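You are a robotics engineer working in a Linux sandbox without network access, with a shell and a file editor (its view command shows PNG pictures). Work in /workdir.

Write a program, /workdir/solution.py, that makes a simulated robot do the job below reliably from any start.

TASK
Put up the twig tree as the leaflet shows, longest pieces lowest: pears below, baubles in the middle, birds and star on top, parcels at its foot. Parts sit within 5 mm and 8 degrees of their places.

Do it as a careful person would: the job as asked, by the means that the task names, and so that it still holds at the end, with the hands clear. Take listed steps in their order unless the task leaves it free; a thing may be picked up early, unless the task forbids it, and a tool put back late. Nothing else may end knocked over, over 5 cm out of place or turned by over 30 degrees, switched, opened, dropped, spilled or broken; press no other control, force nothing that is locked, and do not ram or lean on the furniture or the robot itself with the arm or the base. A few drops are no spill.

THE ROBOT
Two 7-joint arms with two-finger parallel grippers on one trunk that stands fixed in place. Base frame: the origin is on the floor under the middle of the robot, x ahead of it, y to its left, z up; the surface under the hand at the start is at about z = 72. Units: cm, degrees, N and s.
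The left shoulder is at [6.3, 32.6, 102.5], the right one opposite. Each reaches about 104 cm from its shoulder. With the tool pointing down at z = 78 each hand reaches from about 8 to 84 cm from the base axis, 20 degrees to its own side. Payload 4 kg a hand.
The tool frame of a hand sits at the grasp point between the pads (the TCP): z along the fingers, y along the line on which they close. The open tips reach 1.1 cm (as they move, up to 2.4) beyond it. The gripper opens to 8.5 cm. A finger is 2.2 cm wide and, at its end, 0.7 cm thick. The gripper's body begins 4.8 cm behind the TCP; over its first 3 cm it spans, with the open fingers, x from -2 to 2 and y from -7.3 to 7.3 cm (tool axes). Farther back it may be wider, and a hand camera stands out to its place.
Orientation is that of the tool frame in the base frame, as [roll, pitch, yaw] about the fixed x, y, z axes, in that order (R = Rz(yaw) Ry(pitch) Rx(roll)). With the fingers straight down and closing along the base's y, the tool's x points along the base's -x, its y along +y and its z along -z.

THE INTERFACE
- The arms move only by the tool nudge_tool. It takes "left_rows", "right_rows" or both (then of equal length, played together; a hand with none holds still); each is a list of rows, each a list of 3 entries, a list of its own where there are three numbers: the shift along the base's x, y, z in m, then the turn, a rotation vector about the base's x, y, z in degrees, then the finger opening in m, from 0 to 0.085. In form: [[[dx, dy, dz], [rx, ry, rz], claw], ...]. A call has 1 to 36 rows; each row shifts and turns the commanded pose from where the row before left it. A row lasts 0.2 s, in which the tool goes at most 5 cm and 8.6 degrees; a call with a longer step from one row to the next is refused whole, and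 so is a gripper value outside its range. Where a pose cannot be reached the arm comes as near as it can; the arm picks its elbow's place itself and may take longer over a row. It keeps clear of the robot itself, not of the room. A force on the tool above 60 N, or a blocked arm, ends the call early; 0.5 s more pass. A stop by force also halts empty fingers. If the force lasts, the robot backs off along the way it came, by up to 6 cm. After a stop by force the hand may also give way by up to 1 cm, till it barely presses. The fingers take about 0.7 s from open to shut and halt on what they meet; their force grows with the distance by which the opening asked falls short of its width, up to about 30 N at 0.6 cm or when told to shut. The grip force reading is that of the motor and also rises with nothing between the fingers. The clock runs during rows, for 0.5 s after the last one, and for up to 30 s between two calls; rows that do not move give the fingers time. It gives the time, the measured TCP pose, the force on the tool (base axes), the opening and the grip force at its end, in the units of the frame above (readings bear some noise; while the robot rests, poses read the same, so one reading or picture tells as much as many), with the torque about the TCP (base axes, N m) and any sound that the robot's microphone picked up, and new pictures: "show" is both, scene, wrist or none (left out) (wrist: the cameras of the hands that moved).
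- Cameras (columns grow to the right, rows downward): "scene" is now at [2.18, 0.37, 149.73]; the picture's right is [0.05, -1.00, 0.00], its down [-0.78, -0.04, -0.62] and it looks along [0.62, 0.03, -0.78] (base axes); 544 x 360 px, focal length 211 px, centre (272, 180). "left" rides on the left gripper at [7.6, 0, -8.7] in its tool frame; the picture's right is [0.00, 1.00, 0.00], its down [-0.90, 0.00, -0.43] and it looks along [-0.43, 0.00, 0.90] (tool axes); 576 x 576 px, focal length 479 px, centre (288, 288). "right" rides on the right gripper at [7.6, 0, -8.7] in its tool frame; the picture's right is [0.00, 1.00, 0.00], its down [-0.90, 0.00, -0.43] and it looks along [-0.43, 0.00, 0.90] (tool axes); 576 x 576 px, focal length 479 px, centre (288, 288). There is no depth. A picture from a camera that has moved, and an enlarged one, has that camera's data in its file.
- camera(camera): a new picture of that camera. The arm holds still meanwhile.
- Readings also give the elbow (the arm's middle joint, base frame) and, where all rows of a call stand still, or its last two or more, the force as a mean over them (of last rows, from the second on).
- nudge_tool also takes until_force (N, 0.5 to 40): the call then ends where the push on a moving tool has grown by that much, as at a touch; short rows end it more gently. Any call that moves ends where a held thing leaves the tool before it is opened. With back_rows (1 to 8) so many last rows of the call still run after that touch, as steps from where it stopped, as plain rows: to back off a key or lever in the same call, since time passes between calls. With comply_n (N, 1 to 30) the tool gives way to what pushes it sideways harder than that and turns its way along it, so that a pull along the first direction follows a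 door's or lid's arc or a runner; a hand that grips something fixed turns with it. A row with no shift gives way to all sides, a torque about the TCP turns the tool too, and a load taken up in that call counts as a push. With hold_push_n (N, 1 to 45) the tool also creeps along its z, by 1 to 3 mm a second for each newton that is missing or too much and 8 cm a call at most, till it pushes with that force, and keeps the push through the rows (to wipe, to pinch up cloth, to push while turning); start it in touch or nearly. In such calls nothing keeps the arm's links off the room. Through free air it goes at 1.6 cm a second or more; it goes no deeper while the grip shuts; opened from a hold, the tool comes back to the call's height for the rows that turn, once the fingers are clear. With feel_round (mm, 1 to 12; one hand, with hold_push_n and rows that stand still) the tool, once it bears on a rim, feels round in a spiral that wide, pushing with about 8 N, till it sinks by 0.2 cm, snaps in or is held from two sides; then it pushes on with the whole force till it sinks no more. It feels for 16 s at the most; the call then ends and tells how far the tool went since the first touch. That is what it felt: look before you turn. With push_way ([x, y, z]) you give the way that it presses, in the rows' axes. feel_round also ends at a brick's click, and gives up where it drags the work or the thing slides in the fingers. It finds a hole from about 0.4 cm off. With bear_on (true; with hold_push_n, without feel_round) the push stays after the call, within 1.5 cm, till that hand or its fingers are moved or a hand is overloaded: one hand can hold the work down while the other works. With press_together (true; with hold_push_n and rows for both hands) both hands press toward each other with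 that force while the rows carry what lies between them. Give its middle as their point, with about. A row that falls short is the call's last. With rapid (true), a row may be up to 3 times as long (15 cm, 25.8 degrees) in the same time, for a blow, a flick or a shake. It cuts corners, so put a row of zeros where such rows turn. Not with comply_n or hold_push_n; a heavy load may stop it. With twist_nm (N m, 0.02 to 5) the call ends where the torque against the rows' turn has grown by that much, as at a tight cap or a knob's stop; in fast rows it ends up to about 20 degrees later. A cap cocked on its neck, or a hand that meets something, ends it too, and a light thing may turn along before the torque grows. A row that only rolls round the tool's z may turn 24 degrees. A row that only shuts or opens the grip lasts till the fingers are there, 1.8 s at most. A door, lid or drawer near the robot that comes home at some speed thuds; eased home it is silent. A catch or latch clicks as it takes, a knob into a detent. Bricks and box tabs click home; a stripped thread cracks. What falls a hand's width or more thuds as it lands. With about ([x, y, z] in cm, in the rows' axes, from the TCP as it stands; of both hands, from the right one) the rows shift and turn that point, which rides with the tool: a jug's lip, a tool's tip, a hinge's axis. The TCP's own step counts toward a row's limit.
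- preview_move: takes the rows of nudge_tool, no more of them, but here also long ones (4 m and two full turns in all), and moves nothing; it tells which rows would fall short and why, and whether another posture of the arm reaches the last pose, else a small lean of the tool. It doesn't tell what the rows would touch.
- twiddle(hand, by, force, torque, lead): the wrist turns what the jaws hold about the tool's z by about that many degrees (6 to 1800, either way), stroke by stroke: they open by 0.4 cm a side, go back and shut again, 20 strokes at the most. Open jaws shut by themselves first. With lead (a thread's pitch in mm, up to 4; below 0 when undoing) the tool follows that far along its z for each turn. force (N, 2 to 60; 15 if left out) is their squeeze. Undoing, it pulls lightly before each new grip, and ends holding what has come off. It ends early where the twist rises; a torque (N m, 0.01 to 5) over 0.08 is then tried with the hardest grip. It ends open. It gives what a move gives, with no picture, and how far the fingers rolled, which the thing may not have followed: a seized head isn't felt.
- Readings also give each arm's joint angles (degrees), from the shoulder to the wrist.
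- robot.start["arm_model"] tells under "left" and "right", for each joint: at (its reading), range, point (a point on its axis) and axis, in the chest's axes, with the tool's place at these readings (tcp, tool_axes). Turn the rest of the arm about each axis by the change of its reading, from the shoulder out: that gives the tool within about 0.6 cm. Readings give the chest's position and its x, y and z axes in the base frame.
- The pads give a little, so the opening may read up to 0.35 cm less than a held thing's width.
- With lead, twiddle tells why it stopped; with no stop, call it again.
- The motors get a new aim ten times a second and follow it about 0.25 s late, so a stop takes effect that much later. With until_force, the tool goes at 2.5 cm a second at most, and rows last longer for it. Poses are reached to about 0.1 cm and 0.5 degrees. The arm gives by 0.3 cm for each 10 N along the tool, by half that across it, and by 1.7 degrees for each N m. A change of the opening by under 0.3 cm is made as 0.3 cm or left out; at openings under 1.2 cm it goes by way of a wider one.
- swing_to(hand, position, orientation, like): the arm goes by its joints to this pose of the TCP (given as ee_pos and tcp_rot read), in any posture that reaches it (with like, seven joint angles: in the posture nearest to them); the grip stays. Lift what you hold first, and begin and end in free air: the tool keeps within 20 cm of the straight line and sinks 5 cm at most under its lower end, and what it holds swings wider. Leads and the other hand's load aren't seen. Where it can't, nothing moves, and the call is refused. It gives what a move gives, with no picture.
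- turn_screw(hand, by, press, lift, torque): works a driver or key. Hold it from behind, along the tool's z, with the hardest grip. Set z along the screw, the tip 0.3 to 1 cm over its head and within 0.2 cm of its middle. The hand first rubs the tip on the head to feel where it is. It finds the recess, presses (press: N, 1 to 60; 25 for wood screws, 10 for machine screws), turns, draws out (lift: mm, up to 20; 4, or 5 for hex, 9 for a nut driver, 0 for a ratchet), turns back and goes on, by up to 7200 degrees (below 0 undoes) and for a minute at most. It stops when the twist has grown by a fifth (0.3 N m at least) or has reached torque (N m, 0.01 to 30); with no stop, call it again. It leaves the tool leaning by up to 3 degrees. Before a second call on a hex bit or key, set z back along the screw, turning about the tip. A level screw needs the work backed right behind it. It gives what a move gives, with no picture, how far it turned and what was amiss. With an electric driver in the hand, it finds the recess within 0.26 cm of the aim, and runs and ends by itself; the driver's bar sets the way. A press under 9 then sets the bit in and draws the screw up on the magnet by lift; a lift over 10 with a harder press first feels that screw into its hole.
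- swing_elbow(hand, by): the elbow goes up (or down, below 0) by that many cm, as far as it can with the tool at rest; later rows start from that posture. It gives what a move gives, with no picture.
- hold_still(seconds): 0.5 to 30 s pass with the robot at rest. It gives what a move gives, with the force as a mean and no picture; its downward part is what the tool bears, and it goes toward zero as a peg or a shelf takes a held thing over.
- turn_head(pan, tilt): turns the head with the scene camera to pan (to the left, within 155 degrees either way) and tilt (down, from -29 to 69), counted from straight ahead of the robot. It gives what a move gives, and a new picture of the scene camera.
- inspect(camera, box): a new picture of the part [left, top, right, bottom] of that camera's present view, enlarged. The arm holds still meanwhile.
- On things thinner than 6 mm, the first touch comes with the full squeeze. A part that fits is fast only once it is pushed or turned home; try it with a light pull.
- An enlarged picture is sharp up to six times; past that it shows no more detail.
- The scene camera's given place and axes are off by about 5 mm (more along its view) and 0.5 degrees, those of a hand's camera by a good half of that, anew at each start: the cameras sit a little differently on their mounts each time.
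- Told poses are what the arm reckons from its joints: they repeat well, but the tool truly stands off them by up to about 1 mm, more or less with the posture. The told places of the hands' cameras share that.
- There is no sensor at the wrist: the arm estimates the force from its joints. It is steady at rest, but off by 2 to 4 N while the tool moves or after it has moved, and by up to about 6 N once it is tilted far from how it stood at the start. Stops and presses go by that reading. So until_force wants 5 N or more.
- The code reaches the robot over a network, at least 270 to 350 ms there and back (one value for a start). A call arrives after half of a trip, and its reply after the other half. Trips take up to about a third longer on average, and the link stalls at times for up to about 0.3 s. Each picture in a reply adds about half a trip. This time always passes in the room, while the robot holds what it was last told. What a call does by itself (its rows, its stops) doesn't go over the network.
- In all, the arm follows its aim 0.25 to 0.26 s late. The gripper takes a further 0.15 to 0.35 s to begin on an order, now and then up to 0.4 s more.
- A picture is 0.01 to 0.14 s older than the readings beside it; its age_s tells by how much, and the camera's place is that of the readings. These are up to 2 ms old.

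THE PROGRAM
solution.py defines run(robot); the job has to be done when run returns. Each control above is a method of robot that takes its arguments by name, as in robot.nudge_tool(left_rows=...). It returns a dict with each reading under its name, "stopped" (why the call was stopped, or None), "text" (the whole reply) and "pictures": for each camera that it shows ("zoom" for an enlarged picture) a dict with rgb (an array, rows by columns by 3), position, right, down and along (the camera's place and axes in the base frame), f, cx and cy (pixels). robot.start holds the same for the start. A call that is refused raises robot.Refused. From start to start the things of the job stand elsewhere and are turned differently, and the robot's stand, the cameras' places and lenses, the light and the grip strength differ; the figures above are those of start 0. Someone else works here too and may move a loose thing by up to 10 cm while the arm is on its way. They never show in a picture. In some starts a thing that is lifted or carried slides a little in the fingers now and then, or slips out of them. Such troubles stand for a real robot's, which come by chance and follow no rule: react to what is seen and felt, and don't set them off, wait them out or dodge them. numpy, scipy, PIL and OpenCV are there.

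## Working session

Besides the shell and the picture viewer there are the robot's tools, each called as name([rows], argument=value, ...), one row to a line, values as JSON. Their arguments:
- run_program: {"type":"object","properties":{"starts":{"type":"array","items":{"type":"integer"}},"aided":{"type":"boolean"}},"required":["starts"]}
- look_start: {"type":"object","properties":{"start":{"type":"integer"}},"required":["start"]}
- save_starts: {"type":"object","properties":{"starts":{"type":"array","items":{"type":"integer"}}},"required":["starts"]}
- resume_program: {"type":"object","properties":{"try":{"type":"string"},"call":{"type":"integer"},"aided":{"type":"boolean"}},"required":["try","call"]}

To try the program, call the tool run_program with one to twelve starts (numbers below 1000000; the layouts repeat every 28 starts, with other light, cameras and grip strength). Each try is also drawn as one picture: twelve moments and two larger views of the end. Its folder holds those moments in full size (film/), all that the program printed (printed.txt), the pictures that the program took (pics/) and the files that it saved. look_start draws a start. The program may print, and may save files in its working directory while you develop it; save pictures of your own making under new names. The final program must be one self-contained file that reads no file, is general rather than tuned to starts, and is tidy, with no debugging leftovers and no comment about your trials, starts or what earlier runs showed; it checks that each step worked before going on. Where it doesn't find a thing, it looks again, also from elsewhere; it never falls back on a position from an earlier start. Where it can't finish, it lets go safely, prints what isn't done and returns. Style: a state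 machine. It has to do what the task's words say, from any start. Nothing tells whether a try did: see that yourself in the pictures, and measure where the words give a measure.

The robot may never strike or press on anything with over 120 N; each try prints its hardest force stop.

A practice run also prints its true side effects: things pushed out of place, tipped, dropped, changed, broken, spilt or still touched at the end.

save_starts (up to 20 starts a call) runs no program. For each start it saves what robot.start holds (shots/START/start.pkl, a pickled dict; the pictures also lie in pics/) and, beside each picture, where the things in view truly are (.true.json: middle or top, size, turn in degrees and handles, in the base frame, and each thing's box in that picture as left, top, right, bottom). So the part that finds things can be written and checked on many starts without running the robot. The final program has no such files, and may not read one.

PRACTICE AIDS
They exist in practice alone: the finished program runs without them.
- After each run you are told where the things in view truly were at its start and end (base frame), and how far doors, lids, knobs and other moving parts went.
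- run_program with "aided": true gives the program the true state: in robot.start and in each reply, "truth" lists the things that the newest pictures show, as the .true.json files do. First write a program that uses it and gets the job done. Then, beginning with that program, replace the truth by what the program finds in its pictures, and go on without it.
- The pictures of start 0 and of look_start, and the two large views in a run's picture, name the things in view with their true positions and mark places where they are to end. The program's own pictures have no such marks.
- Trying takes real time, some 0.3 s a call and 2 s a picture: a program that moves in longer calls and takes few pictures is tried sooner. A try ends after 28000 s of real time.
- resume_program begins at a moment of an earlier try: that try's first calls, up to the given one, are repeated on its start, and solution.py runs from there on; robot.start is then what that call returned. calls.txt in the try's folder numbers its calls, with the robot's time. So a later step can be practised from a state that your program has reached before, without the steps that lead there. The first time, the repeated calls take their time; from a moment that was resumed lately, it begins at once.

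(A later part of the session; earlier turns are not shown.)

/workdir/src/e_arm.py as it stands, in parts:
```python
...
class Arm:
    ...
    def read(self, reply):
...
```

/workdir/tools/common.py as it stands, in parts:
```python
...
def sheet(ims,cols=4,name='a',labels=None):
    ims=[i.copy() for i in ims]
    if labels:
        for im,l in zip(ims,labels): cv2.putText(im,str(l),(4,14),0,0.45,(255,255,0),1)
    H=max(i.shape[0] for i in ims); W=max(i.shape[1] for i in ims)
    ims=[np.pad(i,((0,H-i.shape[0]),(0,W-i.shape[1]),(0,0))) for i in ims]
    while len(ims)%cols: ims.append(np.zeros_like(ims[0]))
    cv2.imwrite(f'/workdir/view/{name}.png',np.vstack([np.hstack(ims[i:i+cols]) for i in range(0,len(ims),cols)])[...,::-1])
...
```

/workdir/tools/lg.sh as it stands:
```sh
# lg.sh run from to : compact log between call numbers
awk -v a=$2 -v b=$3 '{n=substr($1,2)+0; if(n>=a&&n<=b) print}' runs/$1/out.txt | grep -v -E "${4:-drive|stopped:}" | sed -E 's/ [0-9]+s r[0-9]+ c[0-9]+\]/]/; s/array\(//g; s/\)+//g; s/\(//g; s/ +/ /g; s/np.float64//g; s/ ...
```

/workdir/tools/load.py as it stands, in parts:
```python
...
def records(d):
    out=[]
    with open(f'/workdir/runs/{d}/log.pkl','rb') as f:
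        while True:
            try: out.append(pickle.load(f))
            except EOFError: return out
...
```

```bash
cd /workdir && bash tools/lg.sh 018_start46 470 600 'stopped:|drive' | cut -c1-220
```

```text
[470] loc 1.0s | pear v184:0.90/69 v185:0.69/44 [-.01 .02 -.01 0.3 0.0 -0.2] | long branch v184:0.50/26 v185:0.93/67 [-.09 -.05 -.02 0.2 0.4 0.4] cam[.01 -.01 -.02 0.0 -0.0 0.0]
[474] == VERIFY pear
[474] loc 0.1s | pear v186:0.88/81 v187:0.79/86 [-.07 .02 .05 -0.3 1.6 0.2] | long branch v186:0.72/43 v187:0.90/72 [-.04 .04 .06 0.1 0.2 -0.2] cam[.01 -.03 -.02 0.1 -0.0 0.0]
[474] SITS pear [-0. 0.02 -0.03 0.19 1.74 -0. ]
[474] == CHOOSE pear
[474] options [0.1, 0.2, 0.2, 0.2]
[474] == PICK_UP bauble
[474] pick bauble [68.57 -30.67 72. ] 0.1 right 2.6 4.0 [0. 0. -1.]
[476] loc 0.0s | bauble v188:0.81/99 [-.06 -.00 -.04 0.0 -0.0 -1.2]
[478] grip right bauble 2.6 2.55 [-0.5 -0.5 0.5]
[479] == CARRY bauble
[479] == SEAT bauble
[480] == RECOVER bauble
[482] == LOOK_AGAIN bauble
[491] loc 0.1s | trunk holder v192:0.93/228 v190:0.96/220 v191:0.93/199 [-.03 -.01 -.03 0.0 0.0 0.0]
[491] loc 0.1s | bauble v190:0.69/79 v192:0.68/73 v189:0.91/71 v191:0.95/48 [-.03 .01 -.02 0.0 -0.0 -13.4]
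[491] loc 0.0s | bird v190:0.93/77 v192:0.87/57 [.04 -.09 -.03 -0.0 -0.0 0.1]
[491] loc 0.0s | bird v191:0.99/15 [.04 .10 .00 -0.0 0.0 0.0]
[491] found ['bauble', 0.8, [62.72, -31.61, 72.05]] of 1
[491] == CHOOSE bauble
[491] options [0.2, 0.1, 0.2, 0.2]
[491] == PICK_UP bauble
[491] pick bauble [62.72 -31.61 72. ] 0.1 right 2.6 4.0 [0. 0. -1.]
[493] loc 0.0s | bauble v193:0.75/99 [.04 -.03 .01 0.0 0.0 0.2]
[495] grip right bauble 2.6 2.52 [0.3 1.2 1.7]
[496] == CARRY bauble
[496] == SEAT bauble
[498] loc 0.1s | bauble v194:0.96/85 [.07 -.07 .01 -2.1 -1.5 0.5] | medium branch v194:0.85/134 [-.03 -.02 .02 -0.2 0.2 0.2]
[504] loc 0.1s | bauble v195:0.94/85 v196:0.81/78 [-.01 -.05 .05 -3.0 -2.0 -0.7] | medium branch v195:0.78/109 v196:0.82/152 [-.01 .01 .10 0.1 1.1 -0.1] cam[-.02 .00 .03 -0.0 -0.0 -0.0]
[504] hover [-0.07 0.06 0.05 -3.01 -2.29 0.08]
[507] loc 0.1s | bauble v197:0.95/86 v198:0.85/79 [.01 -.05 .02 -2.1 -1.8 -2.0] | medium branch v197:0.85/106 v198:0.84/147 [-.07 -.02 .12 0.1 1.0 0.1] cam[-.02 .01 .03 -0.0 -0.0 -0.0]
[507] hover [0.03 -0.07 -0.01 -2.26 -1.67 -0.01]
[510] loc 0.1s | bauble v199:0.92/86 v200:0.84/79 [.03 -.06 -.01 -2.0 -2.1 -1.8] | medium branch v199:0.83/102 v200:0.84/147 [-.08 -.03 .12 -0.0 1.0 -0.0] cam[-.00 .03 .03 -0.1 0.0 -0.0]
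[510] hover [0.01 -0.03 0.01 -2.07 -1.85 -0.05]
[513] loc 0.2s | bauble v201:0.91/86 v202:0.81/78 [-.03 -.02 .02 0.1 0.1 -1.8] | medium branch v201:0.85/99 v202:0.83/149 [-.05 .05 .10 0.0 1.1 -0.1] cam[-.02 .00 .03 -0.0 -0.0 -0.0]
[513] hover [0.01 -0.03 0. 0.26 -0.1 0.1 ]
[514] push None [-0.05 0.08 -0.13 0.1 -0.19 0.2 ] [0.1 1.2 0.7]
[516] loc 1.1s | bauble v203:0.91/85 v204:0.63/78 [.02 -.02 .03 -0.1 -2.4 -1.7] | medium branch v203:0.66/62 v204:0.42/94 [.66 -.37 -.21 -0.2 -0.2 -0.5] cam[-.00 .03 .05 -0.1 -0.0 -0.0]
[520] loc 0.7s | bauble v205:0.91/85 v206:0.76/80 [-.02 -.02 -.06 0.5 1.2 -0.8] | medium branch v205:0.90/109 v206:0.81/144 [-.64 .32 .30 0.7 1.1 -0.1] cam[-.02 .01 .02 -0.0 -0.0 -0.0]
[520] hover [0.56 -0.27 -0.2 0.9 1.19 -0.32]
[523] loc 0.1s | bauble v207:0.93/85 v208:0.85/80 [-.04 -.01 .03 0.2 0.7 -2.1] | medium branch v207:0.86/97 v208:0.81/149 [-.06 .02 .11 0.7 1.1 0.1] cam[-.03 .01 .04 -0.0 -0.0 -0.0]
[523] hover [0.03 0.02 -0.06 0.1 0.67 0.08]
[524] push None [-0.07 0.04 -0.04 -0.01 0.07 0.1 ] [-0.8 1. 2.6]
[526] loc 2.0s | bauble v209:0.90/84 v210:0.62/79 [.03 -.02 .02 -0.3 -2.3 -0.8] | medium branch v209:0.57/63 v210:0.40/102 [.70 -.32 -.26 -0.2 -0.2 0.0] cam[-.01 .02 .04 -0.1 -0.0 0.0]
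[530] loc 0.6s | bauble v211:0.94/84 v212:0.77/79 [-.02 -.02 -.06 0.3 1.6 -1.8] | medium branch v211:0.88/111 v212:0.79/150 [-.75 .34 .34 0.9 1.1 -0.4] cam[-.04 .01 .03 -0.0 -0.0 -0.0]
[530] hover [0.69 -0.28 -0.37 0.38 1.6 0.48]
[533] loc 0.1s | bauble v213:0.92/85 v214:0.84/80 [-.03 -.03 .03 -0.7 0.4 -2.8] | medium branch v213:0.87/95 v214:0.78/150 [-.05 .04 .13 0.9 1.0 0.1] cam[-.03 -.00 .04 -0.0 -0.0 -0.0]
[533] hover [-0.04 0.01 -0.01 -0.58 0.24 -0.07]
[534] push None [0.03 0.02 -0.06 -0.15 0.05 -0.06] [-0.5 0. 0.8]
[536] loc 1.8s | bauble v215:0.88/85 v216:0.58/79 [.02 -.07 .02 -2.4 -1.9 -2.2] | medium branch v215:0.64/64 v216:0.40/97 [.64 -.25 -.30 -0.2 -0.7 -0.5] cam[-.01 .03 .07 -0.1 -0.0 -0.0]
[538] !! TROUBLE the bauble does not go in 
[538] == RECOVER bauble
[540] == CHOOSE bauble
[540] == CARRY bauble
[540] == SEAT bauble
[542] loc 0.3s | bauble v217:0.93/85 [-.03 -.01 -.07 1.3 1.2 -0.2] | medium branch v217:0.85/128 [-.70 .27 .27 0.5 1.1 -0.1]
[546] loc 0.1s | bauble v218:0.92/85 v219:0.84/78 [-.02 -.00 .03 -0.1 -1.3 -1.4] | medium branch v218:0.88/87 v219:0.78/126 [-.05 .03 .15 1.1 0.9 0.5] cam[-.04 .01 .02 -0.0 -0.0 -0.0]
[546] hover [-0.01 0.04 -0.02 -0.24 -1.05 -0.81]
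[547] push None [-0.04 -0.08 -0.09 -0.27 -0.14 0.26] [-1.3 2.1 3.2]
[549] loc 0.9s | bauble v220:0.88/86 v221:0.72/75 [-.05 -.03 .04 -1.2 0.9 -1.3] | medium branch v220:0.72/59 v221:0.44/100 [.75 -.10 -.30 -0.4 -0.4 1.6] cam[-.01 .03 .07 -0.0 -0.0 -0.0]
[553] loc 0.5s | bauble v222:0.94/86 v223:0.82/78 [-.04 -.03 -.05 -0.4 0.7 -0.9] | medium branch v222:0.88/91 v223:0.82/119 [-.74 .17 .34 0.6 1.0 -1.1] cam[-.03 .00 .02 -0.0 -0.0 -0.0]
[553] hover [0.76 0.03 -0.23 -0.43 0.88 1.13]
[556] loc 0.1s | bauble v224:0.92/88 v225:0.83/79 [-.03 -.03 .02 -1.2 -0.5 -1.3] | medium branch v224:0.87/83 v225:0.79/128 [-.06 .05 .11 0.6 0.9 -0.0] cam[-.03 .00 .04 -0.0 -0.0 0.0]
[556] hover [-0.02 -0.01 -0.09 -1.35 -0.6 -0.26]
[557] push None [0.03 -0.06 -0.05 -0.05 -0.26 0.26] [-0.7 0.5 0.3]
[559] loc 0.7s | bauble v226:0.86/87 v227:0.69/80 [-.05 .01 .07 1.1 -0.4 -0.8] | medium branch v226:0.79/63 v227:0.42/111 [.75 -.01 -.31 -0.2 0.4 2.0] cam[-.01 .03 .07 -0.1 -0.0 -0.0]
[563] loc 0.4s | bauble v228:0.94/87 v229:0.82/79 [-.04 -.05 -.09 -0.7 1.3 -1.0] | medium branch v228:0.88/85 v229:0.79/126 [-.83 .06 .42 0.4 1.1 -1.9] cam[-.05 -.00 .03 0.0 -0.1 -0.0]
[563] hover [0.74 0.18 -0.46 -0.54 1.47 1.85]
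[566] loc 0.1s | bauble v230:0.93/88 v231:0.87/79 [-.05 -.03 -.02 -0.3 1.0 -1.7] | medium branch v230:0.89/88 v231:0.81/126 [-.07 .04 .17 0.4 1.0 0.0] cam[-.02 .01 .04 -0.0 -0.0 -0.0]
[566] hover [0.06 -0.06 0.01 -0.13 0.96 0.04]
[567] push None [-0.03 -0.01 -0.15 -0.25 -0.08 0.05] [0.1 0.4 0.9]
[569] loc 0.8s | bauble v232:0.88/88 v233:0.74/79 [-.06 -.01 .06 -0.1 -0.2 0.3] | medium branch v232:0.74/57 v233:0.46/104 [.73 -.11 -.30 -0.1 0.6 1.6] cam[-.01 .03 .02 -0.1 0.0 -0.0]
[573] loc 0.5s | bauble v234:0.94/88 v235:0.82/79 [-.02 -.04 -.08 -0.3 -0.1 -0.7] | medium branch v234:0.88/87 v235:0.80/125 [-.82 .13 .43 0.5 1.0 -1.7] cam[-.04 .00 .03 -0.0 -0.1 -0.0]
[573] hover [0.76 0.18 -0.38 -0.01 0.08 1.46]
[576] loc 0.1s | bauble v236:0.93/88 v237:0.83/79 [-.05 -.00 .02 0.8 0.1 -1.0] | medium branch v236:0.89/88 v237:0.80/127 [-.05 .02 .11 0.4 0.8 0.0] cam[-.04 .01 .03 -0.0 -0.0 0.0]
[576] hover [0.07 -0.02 -0.01 0.72 0.28 0.11]
[577] push None [-0.01 0.01 -0.1 0.07 -0.22 0.13] [-0.3 -0.3 1.8]
[579] loc 0.8s | bauble v238:0.87/88 v239:0.73/80 [-.04 -.01 .05 0.3 -1.4 -1.6] | medium branch v238:0.68/61 v239:0.41/109 [.77 .01 -.34 -0.1 -0.0 2.5] cam[-.01 .03 .04 -0.1 -0.0 -0.0]
[583] loc 0.6s | bauble v240:0.95/87 v241:0.84/79 [-.03 -.05 -.10 -0.4 1.0 -1.5] | medium branch v240:0.89/80 v241:0.80/123 [-.80 .09 .43 0.4 1.0 -2.6] cam[-.03 .00 .02 0.0 -0.0 -0.0]
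[583] hover [0.71 0.28 -0.42 -0.21 0.89 2.54]
[584] !! TROUBLE the bauble does not go in 
[584] == RECOVER bauble
[586] == CHOOSE bauble
[586] == CARRY bauble
[586] == SEAT bauble
[588] loc 0.1s | bauble v242:0.92/88 [-.07 -.03 -.02 0.2 1.7 -0.8] | medium branch v242:0.86/116 [-.07 .02 .13 0.2 0.6 -0.0]
[592] loc 0.1s | bauble v243:0.92/89 v244:0.91/79 [-.04 -.03 .04 -1.1 -1.3 -1.3] | medium branch v243:0.89/83 v244:0.80/136 [-.03 .01 .06 0.5 1.0 0.1] cam[-.03 -.02 .03 0.0 -0.0 -0.0]
[592] hover [-0.02 0.12 0.04 -1.09 -1.23 -0.35]
[593] push None [-0.07 -0.1 -0.07 -0.23 -0.11 0.15] [-0.2 -0.2 1.2]
[595] loc 0.8s | bauble v245:0.89/88 v246:0.74/80 [-.05 -.02 .04 0.1 -0.3 -1.6] | medium branch v245:0.73/61 v246:0.45/116 [.74 -.09 -.31 -0.4 -0.3 1.6] cam[-.03 .02 .08 -0.0 -0.0 -0.0]
[599] loc 0.5s | bauble v247:0.93/87 v248:0.86/79 [-.02 -.04 -.05 -0.7 -0.5 0.1] | medium branch v247:0.87/94 v248:0.81/129 [-.77 .10 .36 0.5 1.0 -1.4] cam[-.04 -.02 .04 0.0 -0.0 -0.0]
[599] hover [0.78 0.01 -0.26 -0.67 -0.53 1.34]
```

```bash
cd /workdir && cat tools/load.py | head -40; cat tools/common.py | head -60; cat src/c_fit.py
```

```text
exec(open('/workdir/tools/common.py').read()); exec(open('/workdir/tools/shapefit.py').read())
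class FakeRobot:
    class Refused(Exception): pass
    def __init__(s,n=3): s.start=pickle.load(open(f'/workdir/shots/{n}/start.pkl','rb'))
def arms(n=3):
    r=FakeRobot(n); L,R=Arm(r,'left'),Arm(r,'right'); L.other,R.other=R,L; return {'left':L,'right':R}
ARMS=arms()
def records(d):
    out=[]
    with open(f'/workdir/runs/{d}/log.pkl','rb') as f:
        while True:
            try: out.append(pickle.load(f))
            except EOFError: return out
def mkview(r,mount=None):
    a=ARMS[r['hand']]; o=a.other; o.joints,o.tool,o.width=r['ojoints'],r['otool'],r['owidth']; T=r['told']
    v=View(dict(rgb=cv2.imdecode(r['jpg'],1),position=T[:3,3],along=T[:3,2],down=T[:3,1],f=r['f'],cx=r['centre'][0]+.5,cy=r['centre'][1]+.5),a)
    v.pose=shifted(v.told@(r['mount'] if mount is None else mount),r.get('offset',np.zeros(3)) if mount is None else 0); v.masks=[(gripper(r['width']),r['tool'])]+o.masks()
    v.tool,v.width=r['tool'],r['width']; return v
def views_of(d): return [mkview(r[2]) for r in records(d) if r[0]=='view']
import pickle,json,sys,time,glob,os
os.environ.setdefault('OPENBLAS_NUM_THREADS','1')
for _f in sorted(glob.glob('/workdir/src/[a-z]_*.py')):
    exec(compile(open(_f).read(),_f,'exec'))
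np.set_printoptions(precision=3,suppress=True,linewidth=170)
def draw(view,items,sz=None,gamma=0.75,spacing=3,others=()):
    im=(255*(view.rgb/255.)**gamma).astype(np.uint8); k=1
    if sz: k=sz/im.shape[0]; im=cv2.resize(im,None,fx=k,fy=k,interpolation=cv2.INTER_AREA if k<1 else cv2.INTER_CUBIC)
    cols=[(0,255,255),(255,0,255),(0,255,0),(255,0,0)]
    for i,(sh,T) in enumerate(items):
        o=Outline(sh,T,view,spacing/k,[x for j,x in enumerate(items) if j!=i]+list(others))
        for p in ((view.project(apply(T,o.points))+0.5)*k-0.5).round().astype(int):
            if 0<=p[0]<im.shape[1] and 0<=p[1]<im.shape[0]: im[p[1],p[0]]=cols[i%4]
    return im
def sheet(ims,cols=4,name='a',labels=None):
    ims=[i.copy() for i in ims]
    if labels:
        for im,l in zip(ims,labels): cv2.putText(im,str(l),(4,14),0,0.45,(255,255,0),1)
    H=max(i.shape[0] for i in ims); W=max(i.shape[1] for i in ims)
    ims=[np.pad(i,((0,H-i.shape[0]),(0,W-i.shape[1]),(0,0))) for i in ims]
    while len(ims)%cols: ims.append(np.zeros_like(ims[0]))
    cv2.imwrite(f'/workdir/view/{name}.png',np.vstack([np.hstack(ims[i:i+cols]) for i in range(0,len(ims),cols)])[...,::-1])
def triang(views,pix):
    A=np.zeros((3,3));b=np.zeros(3)
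    for v,p in zip(views,pix):
        r=v.ray(p); M=np.eye(3)-np.outer(r,r); A+=M; b+=M@v.eye
    X=np.linalg.solve(A,b); return X,[float(np.linalg.norm(np.cross(v.ray(p),X-v.eye)).round(3)) for v,p in zip(views,pix)]
class _Dev:
    def log(s,*a): pass
    def view(s,v): pass
    def dump(s,r): pass
DEV=_Dev()
def crop(view,things,sz=200,pad=1.25,others=()):
    sh,T=things[0]; c=apply(T,sh.centre); r=max(sh.radius*pad,2.2)*view.scale(c); p=view.project(c); k=sz/(2*r)
    M=np.array([[k,0,sz/2-k*p[0]],[0,k,sz/2-k*p[1]]]); im=cv2.warpAffine((255*(view.rgb/255.)**0.75).astype(np.uint8),M,(sz,sz),flags=cv2.INTER_CUBIC if k>1 else cv2.INTER_LINEAR)
    for i,(sh,T) in enumerate(things):
        o=Outline(sh,T,view,3/k,list(others)+[x for j,x in enumerate(things) if j!=i])
        for q in (view.project(apply(T,o.points))*k+M[:,2]).round().astype(int):
            if 0<=q.min() and q.max()<sz: im[q[1],q[0]]=[(0,255,255),(255,0,255),(0,255,0)][i%3]
    return im
# ---------------------------------------------------------------------------
# Pictures, and fitting shapes to the edges in them.
# ---------------------------------------------------------------------------

FREE, UPRIGHT, FIXED = (2, 2, 2, 30, 30, 30), (2, 2, 0.05, 0.2, 0.2, 30), (0.001,) * 6
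VIEW_SLACK = (0.08, 0.08, 0.08, 0.15, 0.15, 0.15)
EDGE_STEP = 0.035
WELL_FITTED, CONFIRMED, DOUBTFUL = 0.62, 0.5, 0.4  # Shares of an outline that lie on edges.
GLIMPSE = 25  # Fewer points of an outline tell nothing.
CONTRAST = np.array([[0.3, 0.45, 0.25], [2.2, -2.2, 0.0], [0.0, 1.6, -1.6]], np.float32)


class View:
    """A picture from a hand's camera. `masks` lists (shape, pose) of what stands in front of the scene."""

    def __init__(self, picture, hand):
        self.rgb = np.ascontiguousarray(picture["rgb"], np.uint8)
        self.told = pose(picture["position"], frame(picture["along"], picture["down"]))
        self.pose = hand.corrected(self.told)
        self.f = float(picture["f"])
        self.centre = np.array([picture["cx"] - 0.5, picture["cy"] - 0.5])
        self.size = np.array(self.rgb.shape[1::-1])
        self.hand, self.masks, self._levels = hand, [], {}

    @property
    def eye(self):
        return self.pose[:3, 3]

    def local(self, points):
        return (points - self.eye) @ self.pose[:3, :3]

    def project(self, points):
        p = self.local(np.asarray(points, float))
        return self.centre + self.f * p[..., :2] / np.maximum(p[..., 2:], 0.1)

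    def inside(self, pixels, border=2):
        return ((pixels >= border) & (pixels < self.size - 1 - border)).all(-1)

    def ray(self, pixels):
        flat = (np.asarray(pixels, float) - self.centre) / self.f
        return unit(np.concatenate([flat, np.ones_like(flat[..., :1])], -1) @ self.pose[:3, :3].T)

    def on_level(self, pixels, z):
        ray = self.ray(pixels)
        return self.eye + ray * (z - self.eye[2]) / np.minimum(ray[..., 2:], -1e-3)

    def scale(self, point):
        """Pixels per cm at this point."""
        return self.f / max(self.local(point)[2], 1.0)

    def level(self, k):
        """The picture, halved k times, in channels that stress changes of hue."""
        if k not in self._levels:
            if k == 0:
                rooted = np.sqrt(self.rgb.astype(np.float32) * np.float32(1 / 255) + np.float32(0.02))
                self._levels[0] = cv2.GaussianBlur(cv2.transform(rooted, CONTRAST), (0, 0), 0.7)
            else:
                self._levels[k] = cv2.pyrDown(self.level(k - 1))
        return self._levels[k]

    def ridges(self):
        """For eight directions, and for each pixel of the halved picture: how clear an edge runs across it."""
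        slopes = np.array([cv2.Sobel(self.level(1), cv2.CV_32F, *order, scale=0.25) for order in ((1, 0), (0, 1))])
        steepest, layers = np.sqrt((slopes ** 2).sum((0, 3))), []
        for normal in (bearing(22.5 * k)[:2] for k in range(8)):
            slope = np.linalg.norm(np.tensordot(normal.astype(np.float32), slopes, 1), axis=2)
            step = np.round(normal[::-1]).astype(int)
            crest = (slope >= np.roll(slope, step, (0, 1))) & (slope >= np.roll(slope, -step, (0, 1)))
            layers.append(255 * crest * (slope > 0.85 * steepest) * slope ** 2 / (slope ** 2 + EDGE_STEP ** 2))
        return np.array(layers).astype(np.uint8)

    def hidden(self, points, others=()):
        """Which points are covered by the masks or by these other (shape, pose)."""
        return hidden_from(self.eye, points, self.masks + list(others))


def hidden_from(eye, points, solids):
    """Which points these (shape, pose) hide from the eye."""
    covered = np.zeros(len(points), bool)
    sight = unit(points - eye)
    for shape, place in solids:
        near = np.linalg.norm(np.cross(sight, apply(place, shape.centre) - eye), axis=1) < shape.radius
        if near.any():
            back = inv(place)
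            covered[near] |= shape.crossings(apply(back, eye), apply(back, points[near])).min(1) < 0.997
    return covered


class Outline:
    """Points on the edges of a shape that a view can see, with their normals in the picture."""

    def __init__(self, shape, place, view, spacing, others=()):
        ends, owners = [], []
        for k, points in enumerate(shape.solids):
            if k not in shape.blind:
                pixels = view.project(apply(place, points)).astype(np.float32)
                loop = points[cv2.convexHull(pixels, returnPoints=False)[:, 0]]
                ends.append(np.stack([loop, np.roll(loop, -1, axis=0)], 1))
                owners.append(np.full(len(loop), k))
        eye = apply(inv(place), view.eye)
        facing = (unit(eye - shape.marks[:, 0]) * shape.marks[:, 2]).sum(1) > 0.15
        ends = np.vstack(ends + [shape.marks[facing, :2]])
        owners = np.concatenate(owners + [np.full(facing.sum(), -1)])
        pixels = view.project(apply(place, ends))
        sides = pixels[:, 1] - pixels[:, 0]
        lengths = np.linalg.norm(sides, axis=1) / np.where(owners < 0, 0.7 * spacing, spacing)
        run = np.cumsum(lengths)
        stops = np.arange(0.5, run[-1], max(1.0, run[-1] / 3000))
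        side = np.searchsorted(run, stops)
        share = 1 - (run[side] - stops) / lengths[side]
        points = ends[side, 0] + share[:, None] * (ends[side, 1] - ends[side, 0])
        normals = unit(sides[side])[:, ::-1] * [1, -1]
        owners = owners[side]
        world = apply(place, points)
        keep = view.inside(view.project(world), 4) & (view.local(world)[:, 2] > 1)
        points, normals, owners, world = points[keep], normals[keep], owners[keep], world[keep]
        if len(points):
            entry = shape.crossings(eye, points)
            entry[np.flatnonzero(owners >= 0), owners[owners >= 0]] = np.inf
            sunk = (1 - entry) * np.linalg.norm(points - eye, axis=1)[:, None]
            alike = (shape.paints[owners][:, None] == shape.paints) & (owners >= 0)[:, None]
            keep = ~((sunk > 0.08) | (alike & (sunk > -0.5))).any(1) & ~view.hidden(world, others)
            points, normals, owners = points[keep], normals[keep], owners[keep]
        self.points, self.normals, self.owners = points, normals, owners


def find_edges(view, pixels, normals, reach):
    """The three strongest edges within `reach` pixels along each normal: offsets and strengths (0 to 1)."""
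    k = int(np.clip(np.log2(max(reach, 1) / 6), 0, 4))
    step = 2.0 ** k
    half = int(np.ceil(reach / step)) + 2
    line = pixels[:, None] / step + np.arange(-half, half + 1)[:, None] * normals[:, None]
    sideways = 1.5 * normals[:, None, ::-1] * [1, -1]
    profile = sum(cv2.remap(view.level(k), (line + s * sideways).astype(np.float32), None, cv2.INTER_LINEAR,
                            borderMode=cv2.BORDER_REPLICATE) for s in (-1, 0, 1)) / 3
    slope = np.linalg.norm(profile[:, 2:] - profile[:, :-2], axis=2)
    before, here, after = slope[:, :-2], slope[:, 1:-1], slope[:, 2:]
    peaks = np.where((here >= before) & (here > after), here, 0)
    offsets = np.arange(2 - half, half - 1) + 0.5 * (before - after) / np.minimum(before - 2 * here + after, -1e-9)
    best = np.argsort(-peaks, axis=1)[:, :3]
    peaks = np.take_along_axis(peaks, best, 1) ** 2
    offsets = np.where(peaks > 0, np.take_along_axis(offsets, best, 1), 0)
    return offsets * step, peaks / (peaks + EDGE_STEP ** 2)


class Body:
    """A shape with a pose to be fitted to these views. `slack` gives how far it may lie from its first pose:
    cm along, then degrees about, the `axes` (those of the base frame if left out) through the `pivot`.
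    A fit leaves in `hits`, for each view, how well each point of the outline is confirmed."""

    def __init__(self, shape, place, views, slack=FREE, axes=np.eye(3), pivot=None):
        self.shape, self.pose, self.first, self.views = shape, place, place, list(views)
        self.pivot = shape.centre if pivot is None else np.asarray(pivot, float)
        self.sway = np.kron(np.eye(2), axes) * np.r_[slack[:3], np.radians(slack[3:])]
        self.prior = np.linalg.inv(self.sway @ self.sway.T)
        self.hits = {}

    @property
    def seen(self):
        return sum(map(len, self.hits.values()))

    @property
    def score(self):
        """The share of the outline that is confirmed."""
        return float(sum(hits.sum() for hits in self.hits.values()) / max(self.seen, 1))

    @property
    def evidence(self):
        return (self.score - 0.35) * self.seen - 2 * np.log1p(self.drift() @ self.prior @ self.drift())

    def drift(self):
        return np.r_[apply(self.pose, self.pivot) - apply(self.first, self.pivot),
                     cv2.Rodrigues(self.pose[:3, :3] @ self.first[:3, :3].T)[0][:, 0]]

    def move(self, step):
        rot, centre = cv2.Rodrigues(step[3:].copy())[0], apply(self.pose, self.pivot)
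        self.pose = pose(centre + step[:3] - rot @ centre, rot) @ self.pose

    def outline(self, view, count, others):
        scale = view.scale(apply(self.pose, self.shape.centre))
        return Outline(self.shape, self.pose, view, np.clip(scale * self.shape.radius * 7 / count, 2.0, 10.0), others)


def surroundings(body, bodies, others):
    return [(other.shape, other.pose) for other in bodies if other is not body] + list(others)


def fit(bodies, reaches=(0.5, 0.25, 0.12, 0.06), others=(), loose=(), count=120):
    """Moves the bodies till their outlines lie on the pictures' edges, searching `reaches` cm wide in turn.

    `loose` lists (views, slack): groups of views whose camera may shift and turn by so much, together.
    Returns the correction found for each group.
    """
    size = 6 * (len(bodies) + len(loose))
    group = {id(view): k for k, (members, _) in enumerate(loose) for view in members}
    corrections = [np.eye(4) for _ in loose]
    for reach in reaches:
        sights = []
        for b, body in enumerate(bodies):
            for view in body.views:
                scale = view.scale(apply(body.pose, body.shape.centre))
                outline = body.outline(view, count, surroundings(body, bodies, others))
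                if len(outline.points) > 3:
                    pixels = view.project(apply(body.pose, outline.points))
                    width = max(reach * scale, 2.5)
                    offsets, strengths = find_edges(view, pixels, outline.normals, width)
                    found = (pixels * outline.normals).sum(1)[:, None] + offsets
                    sights.append((b, view, outline, found, strengths, width, scale))
        for narrowing in (0.8, 0.55, 0.4, 0.3):
            normal, pull = np.zeros((size, size)), np.zeros(size)
            for b, view, outline, found, strengths, width, scale in sights:
                body, rot = bodies[b], view.pose[:3, :3]
                world = apply(body.pose, outline.points)
                local = view.local(world)
                flat = local[:, :2] / local[:, 2:]
                misses = found - ((view.centre + view.f * flat) * outline.normals).sum(1)[:, None]
                trust = strengths / (1 + (misses / (width * narrowing)) ** 2) ** 2
                pick = np.arange(len(world)), trust.argmax(1)
                weight = trust[pick] / (width * 0.6) ** 2
                slope = np.column_stack([outline.normals, -(flat * outline.normals).sum(1)]) * view.f / local[:, 2:]
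                rows = np.zeros((len(world), size))
                rows[:, 6 * b:6 * b + 3] = slope @ rot.T
                rows[:, 6 * b + 3:6 * b + 6] = np.cross(world - apply(body.pose, body.pivot), slope @ rot.T)
                if id(view) in group:
                    c = 6 * (len(bodies) + group[id(view)])
                    rows[:, c:c + 6] = -np.hstack([slope, np.cross(local, slope)])
                normal += rows.T @ (rows * weight[:, None])
                pull += rows.T @ (weight * misses[pick])
            priors = [(body.prior, body.drift()) for body in bodies]
            priors += [(np.diag(np.r_[slack[:3], np.radians(slack[3:])] ** -2.0),
                        np.r_[t[:3, 3], cv2.Rodrigues(t[:3, :3])[0][:, 0]])
                       for (_, slack), t in zip(loose, corrections)]
            for k, (prior, drift) in enumerate(priors):
                normal[6 * k:6 * k + 6, 6 * k:6 * k + 6] += prior
                pull[6 * k:6 * k + 6] -= prior @ drift
            steps = np.linalg.solve(normal, pull).reshape(-1, 6)
            for body, step in zip(bodies, steps):
                body.move(step)
            for k, step in enumerate(steps[len(bodies):]):
                change = pose(step[:3], cv2.Rodrigues(step[3:].copy())[0])
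                corrections[k] = corrections[k] @ change
                for view in loose[k][0]:
                    view.pose = view.pose @ change
    for b, body in enumerate(bodies):
        body.hits = {}
        for _, view, outline, found, strengths, width, scale in (sight for sight in sights if sight[0] == b):
            misses = found - (view.project(apply(body.pose, outline.points)) * outline.normals).sum(1)[:, None]
            body.hits[view] = (strengths * (np.abs(misses) < max(1.2, 0.035 * scale))).max(1)
    return corrections


def scan(body, views, others, sweep):
    """Steps, up to `sweep` times the body's slack, that bring its outline near edges which run the same way.
    The best three that differ are returned."""
    def agreement(steps, tolerance):
        rots, total = Rotation.from_rotvec(steps[:, 3:]).as_matrix(), np.zeros(len(steps))
        for view, arms, bins in sights:
            window = (2 * int(np.clip(tolerance * view.scale(centre) / 2, 1, 8)) + 1,) * 2
            near = np.array([cv2.blur(cv2.dilate(layer, np.ones(window)), window) for layer in view.ridges])
            pixels = view.project(arms @ rots.transpose(0, 2, 1) + (centre + steps[:, :3])[:, None]) / 2 + 0.5
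            columns, rows = np.clip(pixels, 0, view.size // 2 - 1).astype(int).transpose(2, 0, 1)
            total += near[bins, rows, columns].sum(1)
        return total

    centre, sights, rng = apply(body.pose, body.pivot), [], np.random.default_rng(0)
    for view in views:
        outline = body.outline(view, 80, others)
        bins = np.round(np.arctan2(outline.normals[:, 1], outline.normals[:, 0]) / np.pi * 8).astype(int) % 8
        sights.append((view, apply(body.pose, outline.points) - centre, bins))
    steps = np.zeros((1, 6))
    for share, tolerance in ((0.6, 0.16), (0.2, 0.11), (0.07, 0.07)):
        tried = steps[:, None] + rng.normal(size=(len(steps), 2400 // len(steps), 6)) @ body.sway.T * sweep * share
        tried = tried.reshape(-1, 6)
        tried, steps = tried[np.argsort(-agreement(tried, tolerance))], []
        while len(tried) and len(steps) < 16:
            steps.append(tried[0])
            tried = tried[np.linalg.norm((tried - tried[0]) * np.repeat([1, 0.6 * body.shape.radius], 3), axis=1) > 0.2]
        steps = np.array(steps)
    return steps[:3]


def locate(bodies, others=(), loose=(), sweep=3.0):
    """Fits the bodies together, the `loose` views giving way a little. A body that fits poorly in some view
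    is scanned for, and fitted again from the likely places."""
    def attempt(reaches):
        fit(bodies, reaches, others, [([view], VIEW_SLACK) for view in loose])
        evidence = sum(body.evidence for body in bodies)
        return evidence, [(body.pose, body.hits) for body in bodies], [view.pose for view in loose]

    def restore(state):
        for body, (place, hits) in zip(bodies, state[1]):
            body.pose, body.hits = place, hits
        for view, place in zip(loose, state[2]):
            view.pose = place

    first = 0, [(body.pose, {}) for body in bodies], [view.pose for view in loose]
    best = attempt((0.3, 0.15, 0.08, 0.05))
    for start in (first, None):
        for body in bodies:
            restore(best)
            if min((hits.mean() for hits in body.hits.values() if len(hits) > 15), default=1) > WELL_FITTED:
                continue
            begin = start or best
            restore(begin)
            for step in scan(body, body.views, surroundings(body, bodies, others), sweep / (1 if start else 2)):
                restore(begin)
                body.move(step)
                best = max(best, attempt((0.2, 0.1, 0.05)), key=lambda state: state[0])
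    restore(best)
```

```bash
cd /workdir && cat tools/dev.py; cat > exp/v1.py <<'EOF'
exec(open('/workdir/tools/load.py').read())
d=sys.argv[1]; ids=[int(a) for a in sys.argv[2:]]
R=[r for r in records(d) if r[0]=='view']
ims=[]
for i in ids:
    r=[x for x in R if x[1]==i][0][2]
    im=cv2.imdecode(r['jpg'],1); ims.append(cv2.resize((255*(im/255.)**0.75).astype(np.uint8),(480,480)))
sheet(ims,min(len(ims),3),labels=ids)
EOF
python3 exp/v1.py 018_start46 201 203 205 202 204 206
```

```text
import pickle,time,traceback
np.set_printoptions(precision=2,suppress=True,linewidth=200)
def show(T): return np.r_[T[:3,3],turn_vector(T[:3,:3])]
class Dev:
    def __init__(s): s.out=None; s.n=0; s.clock=0; s.calls=0; s.on=True
    def log(s,*a):
        if not s.on: return
        if s.out is None: s.out=open('out.txt','w'); s.t0=time.time()
        print(f'[{s.calls} {s.clock:.0f}s r{time.time()-s.t0:.0f} c{time.process_time():.0f}]',*a,file=s.out,flush=True)
    def dump(s,rec):
        if not s.on: return
        with open('log.pkl','ab') as f: pickle.dump(rec,f)
    def view(s,v):
        v.n=s.n; s.n+=1; a=v.hand
        s.dump(('view',v.n,dict(call=s.calls,hand=a.name,told=v.told,mount=a.mount,offset=a.offset,f=v.f,centre=v.centre,tool=a.tool,width=a.width,otool=a.other.tool,owidth=a.other.width,ojoints=a.other.joints,joints=a.joints,jpg=cv2.imencode('.png',v.rgb)[1] if KEEP else None)))
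KEEP=True
DEV=Dev()
_call=Arm.call
def _logged(self,control,**kw):
    r=_call(self,control,**kw); DEV.calls+=1; DEV.clock=r.get('clock',DEV.clock); DEV.reply=r
    if r.get('stopped'): DEV.log('  stopped:',self.name,r['stopped'],self.force)
    for l in r.get('text','').split('\n'):
        if 'sound' in l.lower() or 'short' in l.lower(): DEV.log('  text:',l[:200])
    return r
Arm.call=_logged
_locate=locate
def _name(shape):
    for k in set(PARTS+RACKS+[BASE,LEAFLET]):
        if k.shape is shape: return k.name
def locate(bodies,others=(),loose=(),sweep=3.0):
    rec=dict(call=DEV.calls,bodies=[(_name(b.shape),b.first,b.sway,b.pivot,[v.n for v in b.views]) for b in bodies],others=[(_name(s),p) for s,p in others],loose=[v.n for v in loose],cams={v.n:v.pose for b in bodies for v in b.views})
    t=time.process_time(); _locate(bodies,others,loose,sweep); rec['out']=[(b.pose,b.score) for b in bodies]; rec['outcams']={v.n:v.pose for b in bodies for v in b.views}; DEV.dump(('locate',DEV.calls,rec))
    f=lambda a:'['+' '.join(f'{x:.2f}'.replace('0.','.') for x in a[:3])+' '+' '.join(f'{x:.1f}' for x in a[3:])+']'
    DEV.log('loc',f'{time.process_time()-t:.1f}s',*[f"| {_name(b.shape)} "+' '.join(f'v{v.n}:{h.mean():.2f}/{len(h)}' for v,h in b.hits.items())+' '+f(show(inv(b.first)@b.pose)) for b in bodies],*['cam'+f(show(inv(rec['cams'][v.n])@v.pose)) for v in loose[:1]])
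```

View /workdir/view/a.png

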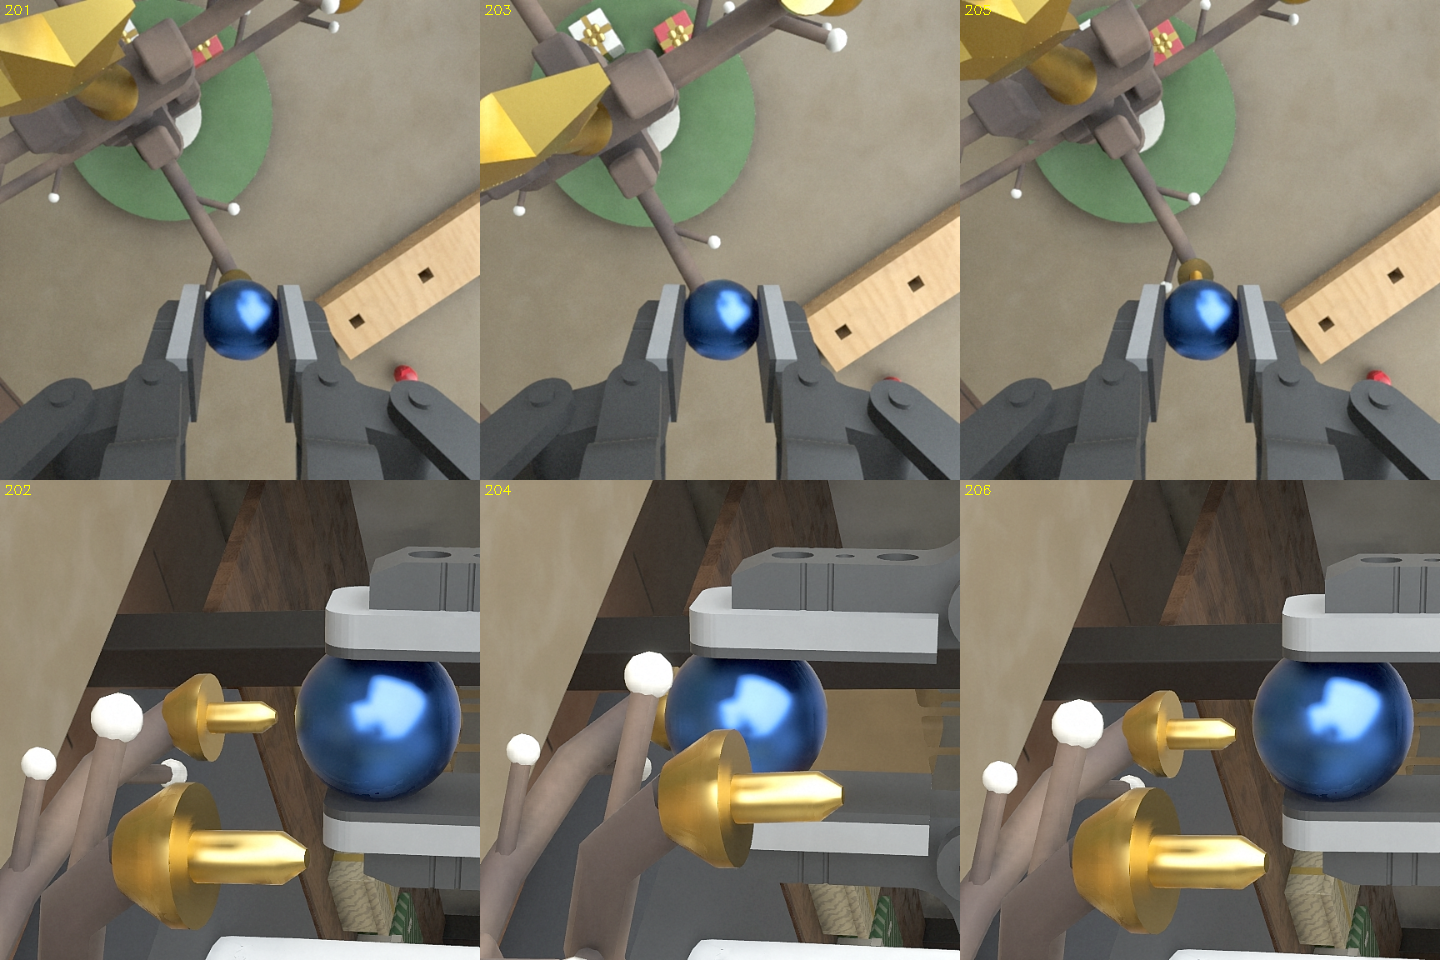

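```bash
cd /workdir && bash tools/lg.sh 018_start46 725 1026 'stopped:|drive|hover|push|^\[[0-9]*.* loc .*bauble v.*medium branch' | cut -c1-170 | grep -v "loc 0" | head -120
```

```text
[734] !! TROUBLE the bauble does not go in 
[734] == RECOVER bauble
[736] == CHOOSE bauble
[736] == CARRY bauble
[736] == SEAT bauble
[745] !! TROUBLE the medium branch is not where it was 
[745] == RECOVER bauble
[747] == INSPECT bauble
[756] INSPECT red parcel True [0.06 -0.03 0.03 0.75 0.29 0.5 ]
[756] INSPECT white parcel True [-0.04 -0.05 0.01 0.71 -0.04 0.07]
[756] INSPECT purple parcel True [-0.06 -0.02 0.02 0.69 0.38 0.24]
[756] INSPECT long trunk piece True [0.03 0.01 -0.01 -0.1 0.23 0.22]
[756] INSPECT long branch True [0.09 -0.02 0.03 -0.43 1.63 -0.23]
[756] INSPECT long branch True [0.16 -0.03 -0.03 0.43 0.97 0.1 ]
[756] INSPECT medium trunk piece True [0.04 0.01 0.02 -0.01 -0.65 0.22]
[756] INSPECT medium branch True [0.13 -0.01 -0. 0.17 1.25 -0.27]
[756] INSPECT medium branch True [0.1 -0.02 0.07 -0.45 1.37 -0.33]
[756] loc 1.2s | short trunk piece v327:0.61/88 v326:0.77/105 v325:0.78/105 [-.04 .02 -.02 0.3 0.2 -0.8]
[756] INSPECT short trunk piece True [-0.04 0.02 -0.02 0.34 0.17 -0.79]
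[756] INSPECT short branch True [0.13 -0.03 0.01 -0.09 0.83 0.91]
[756] INSPECT short branch True [0.1 0. -0. -0.49 0.68 0.23]
[756] INSPECT star True [-0.02 -0.01 0. -0.19 0.1 0.53]
[756] INSPECT pear True [0.06 -0.02 0.06 0.62 0.52 -0. ]
[756] INSPECT pear True [0.03 0.11 0.02 0.42 0.85 -0. ]
[756] == CHOOSE bauble
[756] == CARRY bauble
[756] == SEAT bauble
[758] == RECOVER bauble
[760] == LOOK_AGAIN bauble
[776] found ['bauble', 0.81, [45.34, -16.29, 72.1 ]] of 1
[776] == INSPECT bauble
[784] INSPECT red parcel True [0.04 -0.07 0.02 -1.44 0.88 -0.09]
[784] INSPECT white parcel True [-0.12 -0.06 -0.01 -0.38 1.42 0.26]
[784] INSPECT purple parcel True [-0.06 -0.02 0.01 -0.99 0.45 -0.23]
[784] INSPECT long trunk piece True [-0.01 0.04 0.02 0.16 0.05 0.25]
[784] INSPECT long branch True [0.12 -0. -0.02 0.44 1.12 0.01]
[784] INSPECT long branch True [0.13 0.04 -0.04 0. 0.91 -0.62]
[784] INSPECT medium trunk piece True [-0.02 0.01 -0.02 0.44 0.28 0.09]
[784] INSPECT medium branch True [0.08 -0.01 0.03 0.29 1.42 0.03]
[784] INSPECT medium branch True [0.14 0.01 -0.01 -0.1 0.86 -0.33]
[784] INSPECT short trunk piece True [-0. 0.01 -0. -0.53 -0.24 -0.43]
[784] INSPECT short branch True [0.12 0.01 0.01 0.49 1.14 0.26]
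[784] INSPECT short branch True [0.09 0.01 0.03 0.13 1.36 0.68]
[784] INSPECT star True [0. 0.01 0.01 0.23 -0.04 -0.19]
[784] INSPECT pear True [0.08 -0.01 0.01 -0.36 1.57 0. ]
[784] INSPECT pear True [0.1 0.09 -0.01 0.03 -0.08 0. ]
[784] == CHOOSE bauble
[784] options [0.2, 0.2, 0.2, 0.2]
[784] == PICK_UP bauble
[784] pick bauble [79.62 -30.85 71.98] 0.2 right 2.6 4.0 [0.17 -0.19 -0.97]
[791] grip right bauble 2.6 2.48 [-1. -1.6 0.9]
[792] == CARRY bauble
[792] == SEAT bauble
[810] == VERIFY bauble
[810] SITS bauble [0.03 0.14 -0.49 -1.56 -2.3 -0.03]
[810] !! TROUBLE the bauble is not where it was 
[810] == RECOVER bauble
[811] == INSPECT bauble
[820] INSPECT red parcel True [0.03 -0.06 0.01 -1.38 0.82 -0.39]
[820] INSPECT white parcel True [-0.14 -0.11 -0.02 -0.77 1.55 -0.07]
[820] INSPECT purple parcel True [-0.07 -0.04 -0. -0.88 0.41 -0.5 ]
[820] INSPECT long trunk piece True [0.01 0. -0.01 0.2 0.12 -0.07]
[820] INSPECT long branch True [0.11 0.04 0.02 0.19 1.33 -0.09]
[820] INSPECT long branch True [0.14 -0. -0.01 0.18 1.01 -0.19]
[820] INSPECT medium trunk piece True [-0.02 -0.01 0.01 0.15 0.61 -0.02]
[820] INSPECT medium branch True [0.11 -0. 0.02 0.44 1.19 0.25]
[820] INSPECT medium branch True [0.13 -0.01 -0.06 0.02 0.44 0.13]
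[820] INSPECT short trunk piece True [-0.02 0.02 -0.02 -0.7 0.04 0.23]
[820] INSPECT short branch True [0.12 -0.06 0.05 0.28 1.25 -0.09]
[820] INSPECT short branch True [0.08 0.05 0.05 0.33 1.55 -0.08]
[820] INSPECT star True [-0. -0.03 0.01 0.06 0.02 -0.34]
[820] INSPECT pear True [0.09 0. 0.02 -0.55 1.15 0.01]
[820] INSPECT pear True [0.06 0.04 -0.01 -0.69 0.37 0. ]
[820] == CHOOSE bauble
[820] options [0.2]
[820] == PICK_UP bauble
[820] pick bauble [45.44 -16.37 72. ] 0.2 right 2.6 4.0 [0.1 0.24 -0.97]
[826] grip right bauble 2.6 2.52 [-0.7 2.5 2. ]
[827] == CARRY bauble
[827] == SEAT bauble
[858] !! TROUBLE the bauble does not go in 
[858] == RECOVER bauble
[860] == CHOOSE bauble
[860] == CARRY bauble
[860] == SEAT bauble
[891] !! TROUBLE the bauble does not go in 
[891] == RECOVER bauble
[893] == CHOOSE bauble
[893] == CARRY bauble
[893] == SEAT bauble
[924] !! TROUBLE the bauble does not go in 
[924] == RECOVER bauble
[926] == CHOOSE bauble
[926] == CARRY bauble
[926] == SEAT bauble
[936] == VERIFY bauble
[936] SITS bauble [-0.01 0.13 -0.03 0.76 -0.48 0. ]
[936] !! TROUBLE the bauble is not where it was 
[936] == RECOVER bauble
[937] == INSPECT bauble
[948] INSPECT red parcel True [0.08 -0.06 0.04 -1.46 0.18 -0.11]
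[948] INSPECT white parcel True [-0.05 -0.06 0.01 0.06 0.08 -0.35]
[948] INSPECT purple parcel True [-0.04 -0. 0.01 -0.3 0.17 -0.69]
[948] INSPECT long trunk piece True [0.02 0.02 0. 0.22 0.03 -0.32]
[948] INSPECT long branch True [0.12 0.03 0.03 -0.14 0.9 0.34]
[948] INSPECT long branch True [0.13 -0.01 0. 0.16 1.2 0.37]
[948] INSPECT medium trunk piece True [0.03 -0.02 0.01 -0.19 0.09 -0.34]
[948] INSPECT medium branch True [0.13 -0.01 -0.01 0.23 0.65 0.56]
[948] INSPECT medium branch True [0.12 0.02 -0.03 0.17 0.96 0.24]
[948] INSPECT short trunk piece True [-0.05 -0. -0.01 -0.51 0.75 -0.84]
[948] INSPECT short branch True [0.09 0.03 0.05 0.86 1.27 1.28]
[948] INSPECT short branch True [0.14 0.08 -0.05 -0.4 0.51 1.15]
[948] INSPECT star True [-0.02 -0.01 0. 0.46 -0.11 -0.25]
[948] INSPECT pear True [0.1 -0. -0.03 -0.44 0.88 0. ]
[948] INSPECT pear True [0.04 0. 0.02 -0.91 0.45 0. ]
[948] INSPECT bauble True [-0.06 -0. -0.01 0.21 0.13 -0. ]
[948] found ['bauble', 0.84, [57.38, -1.24, 74.17]] of 1
[948] == CHOOSE bauble
[948] options [3.1]
[948] == PICK_UP bauble
```

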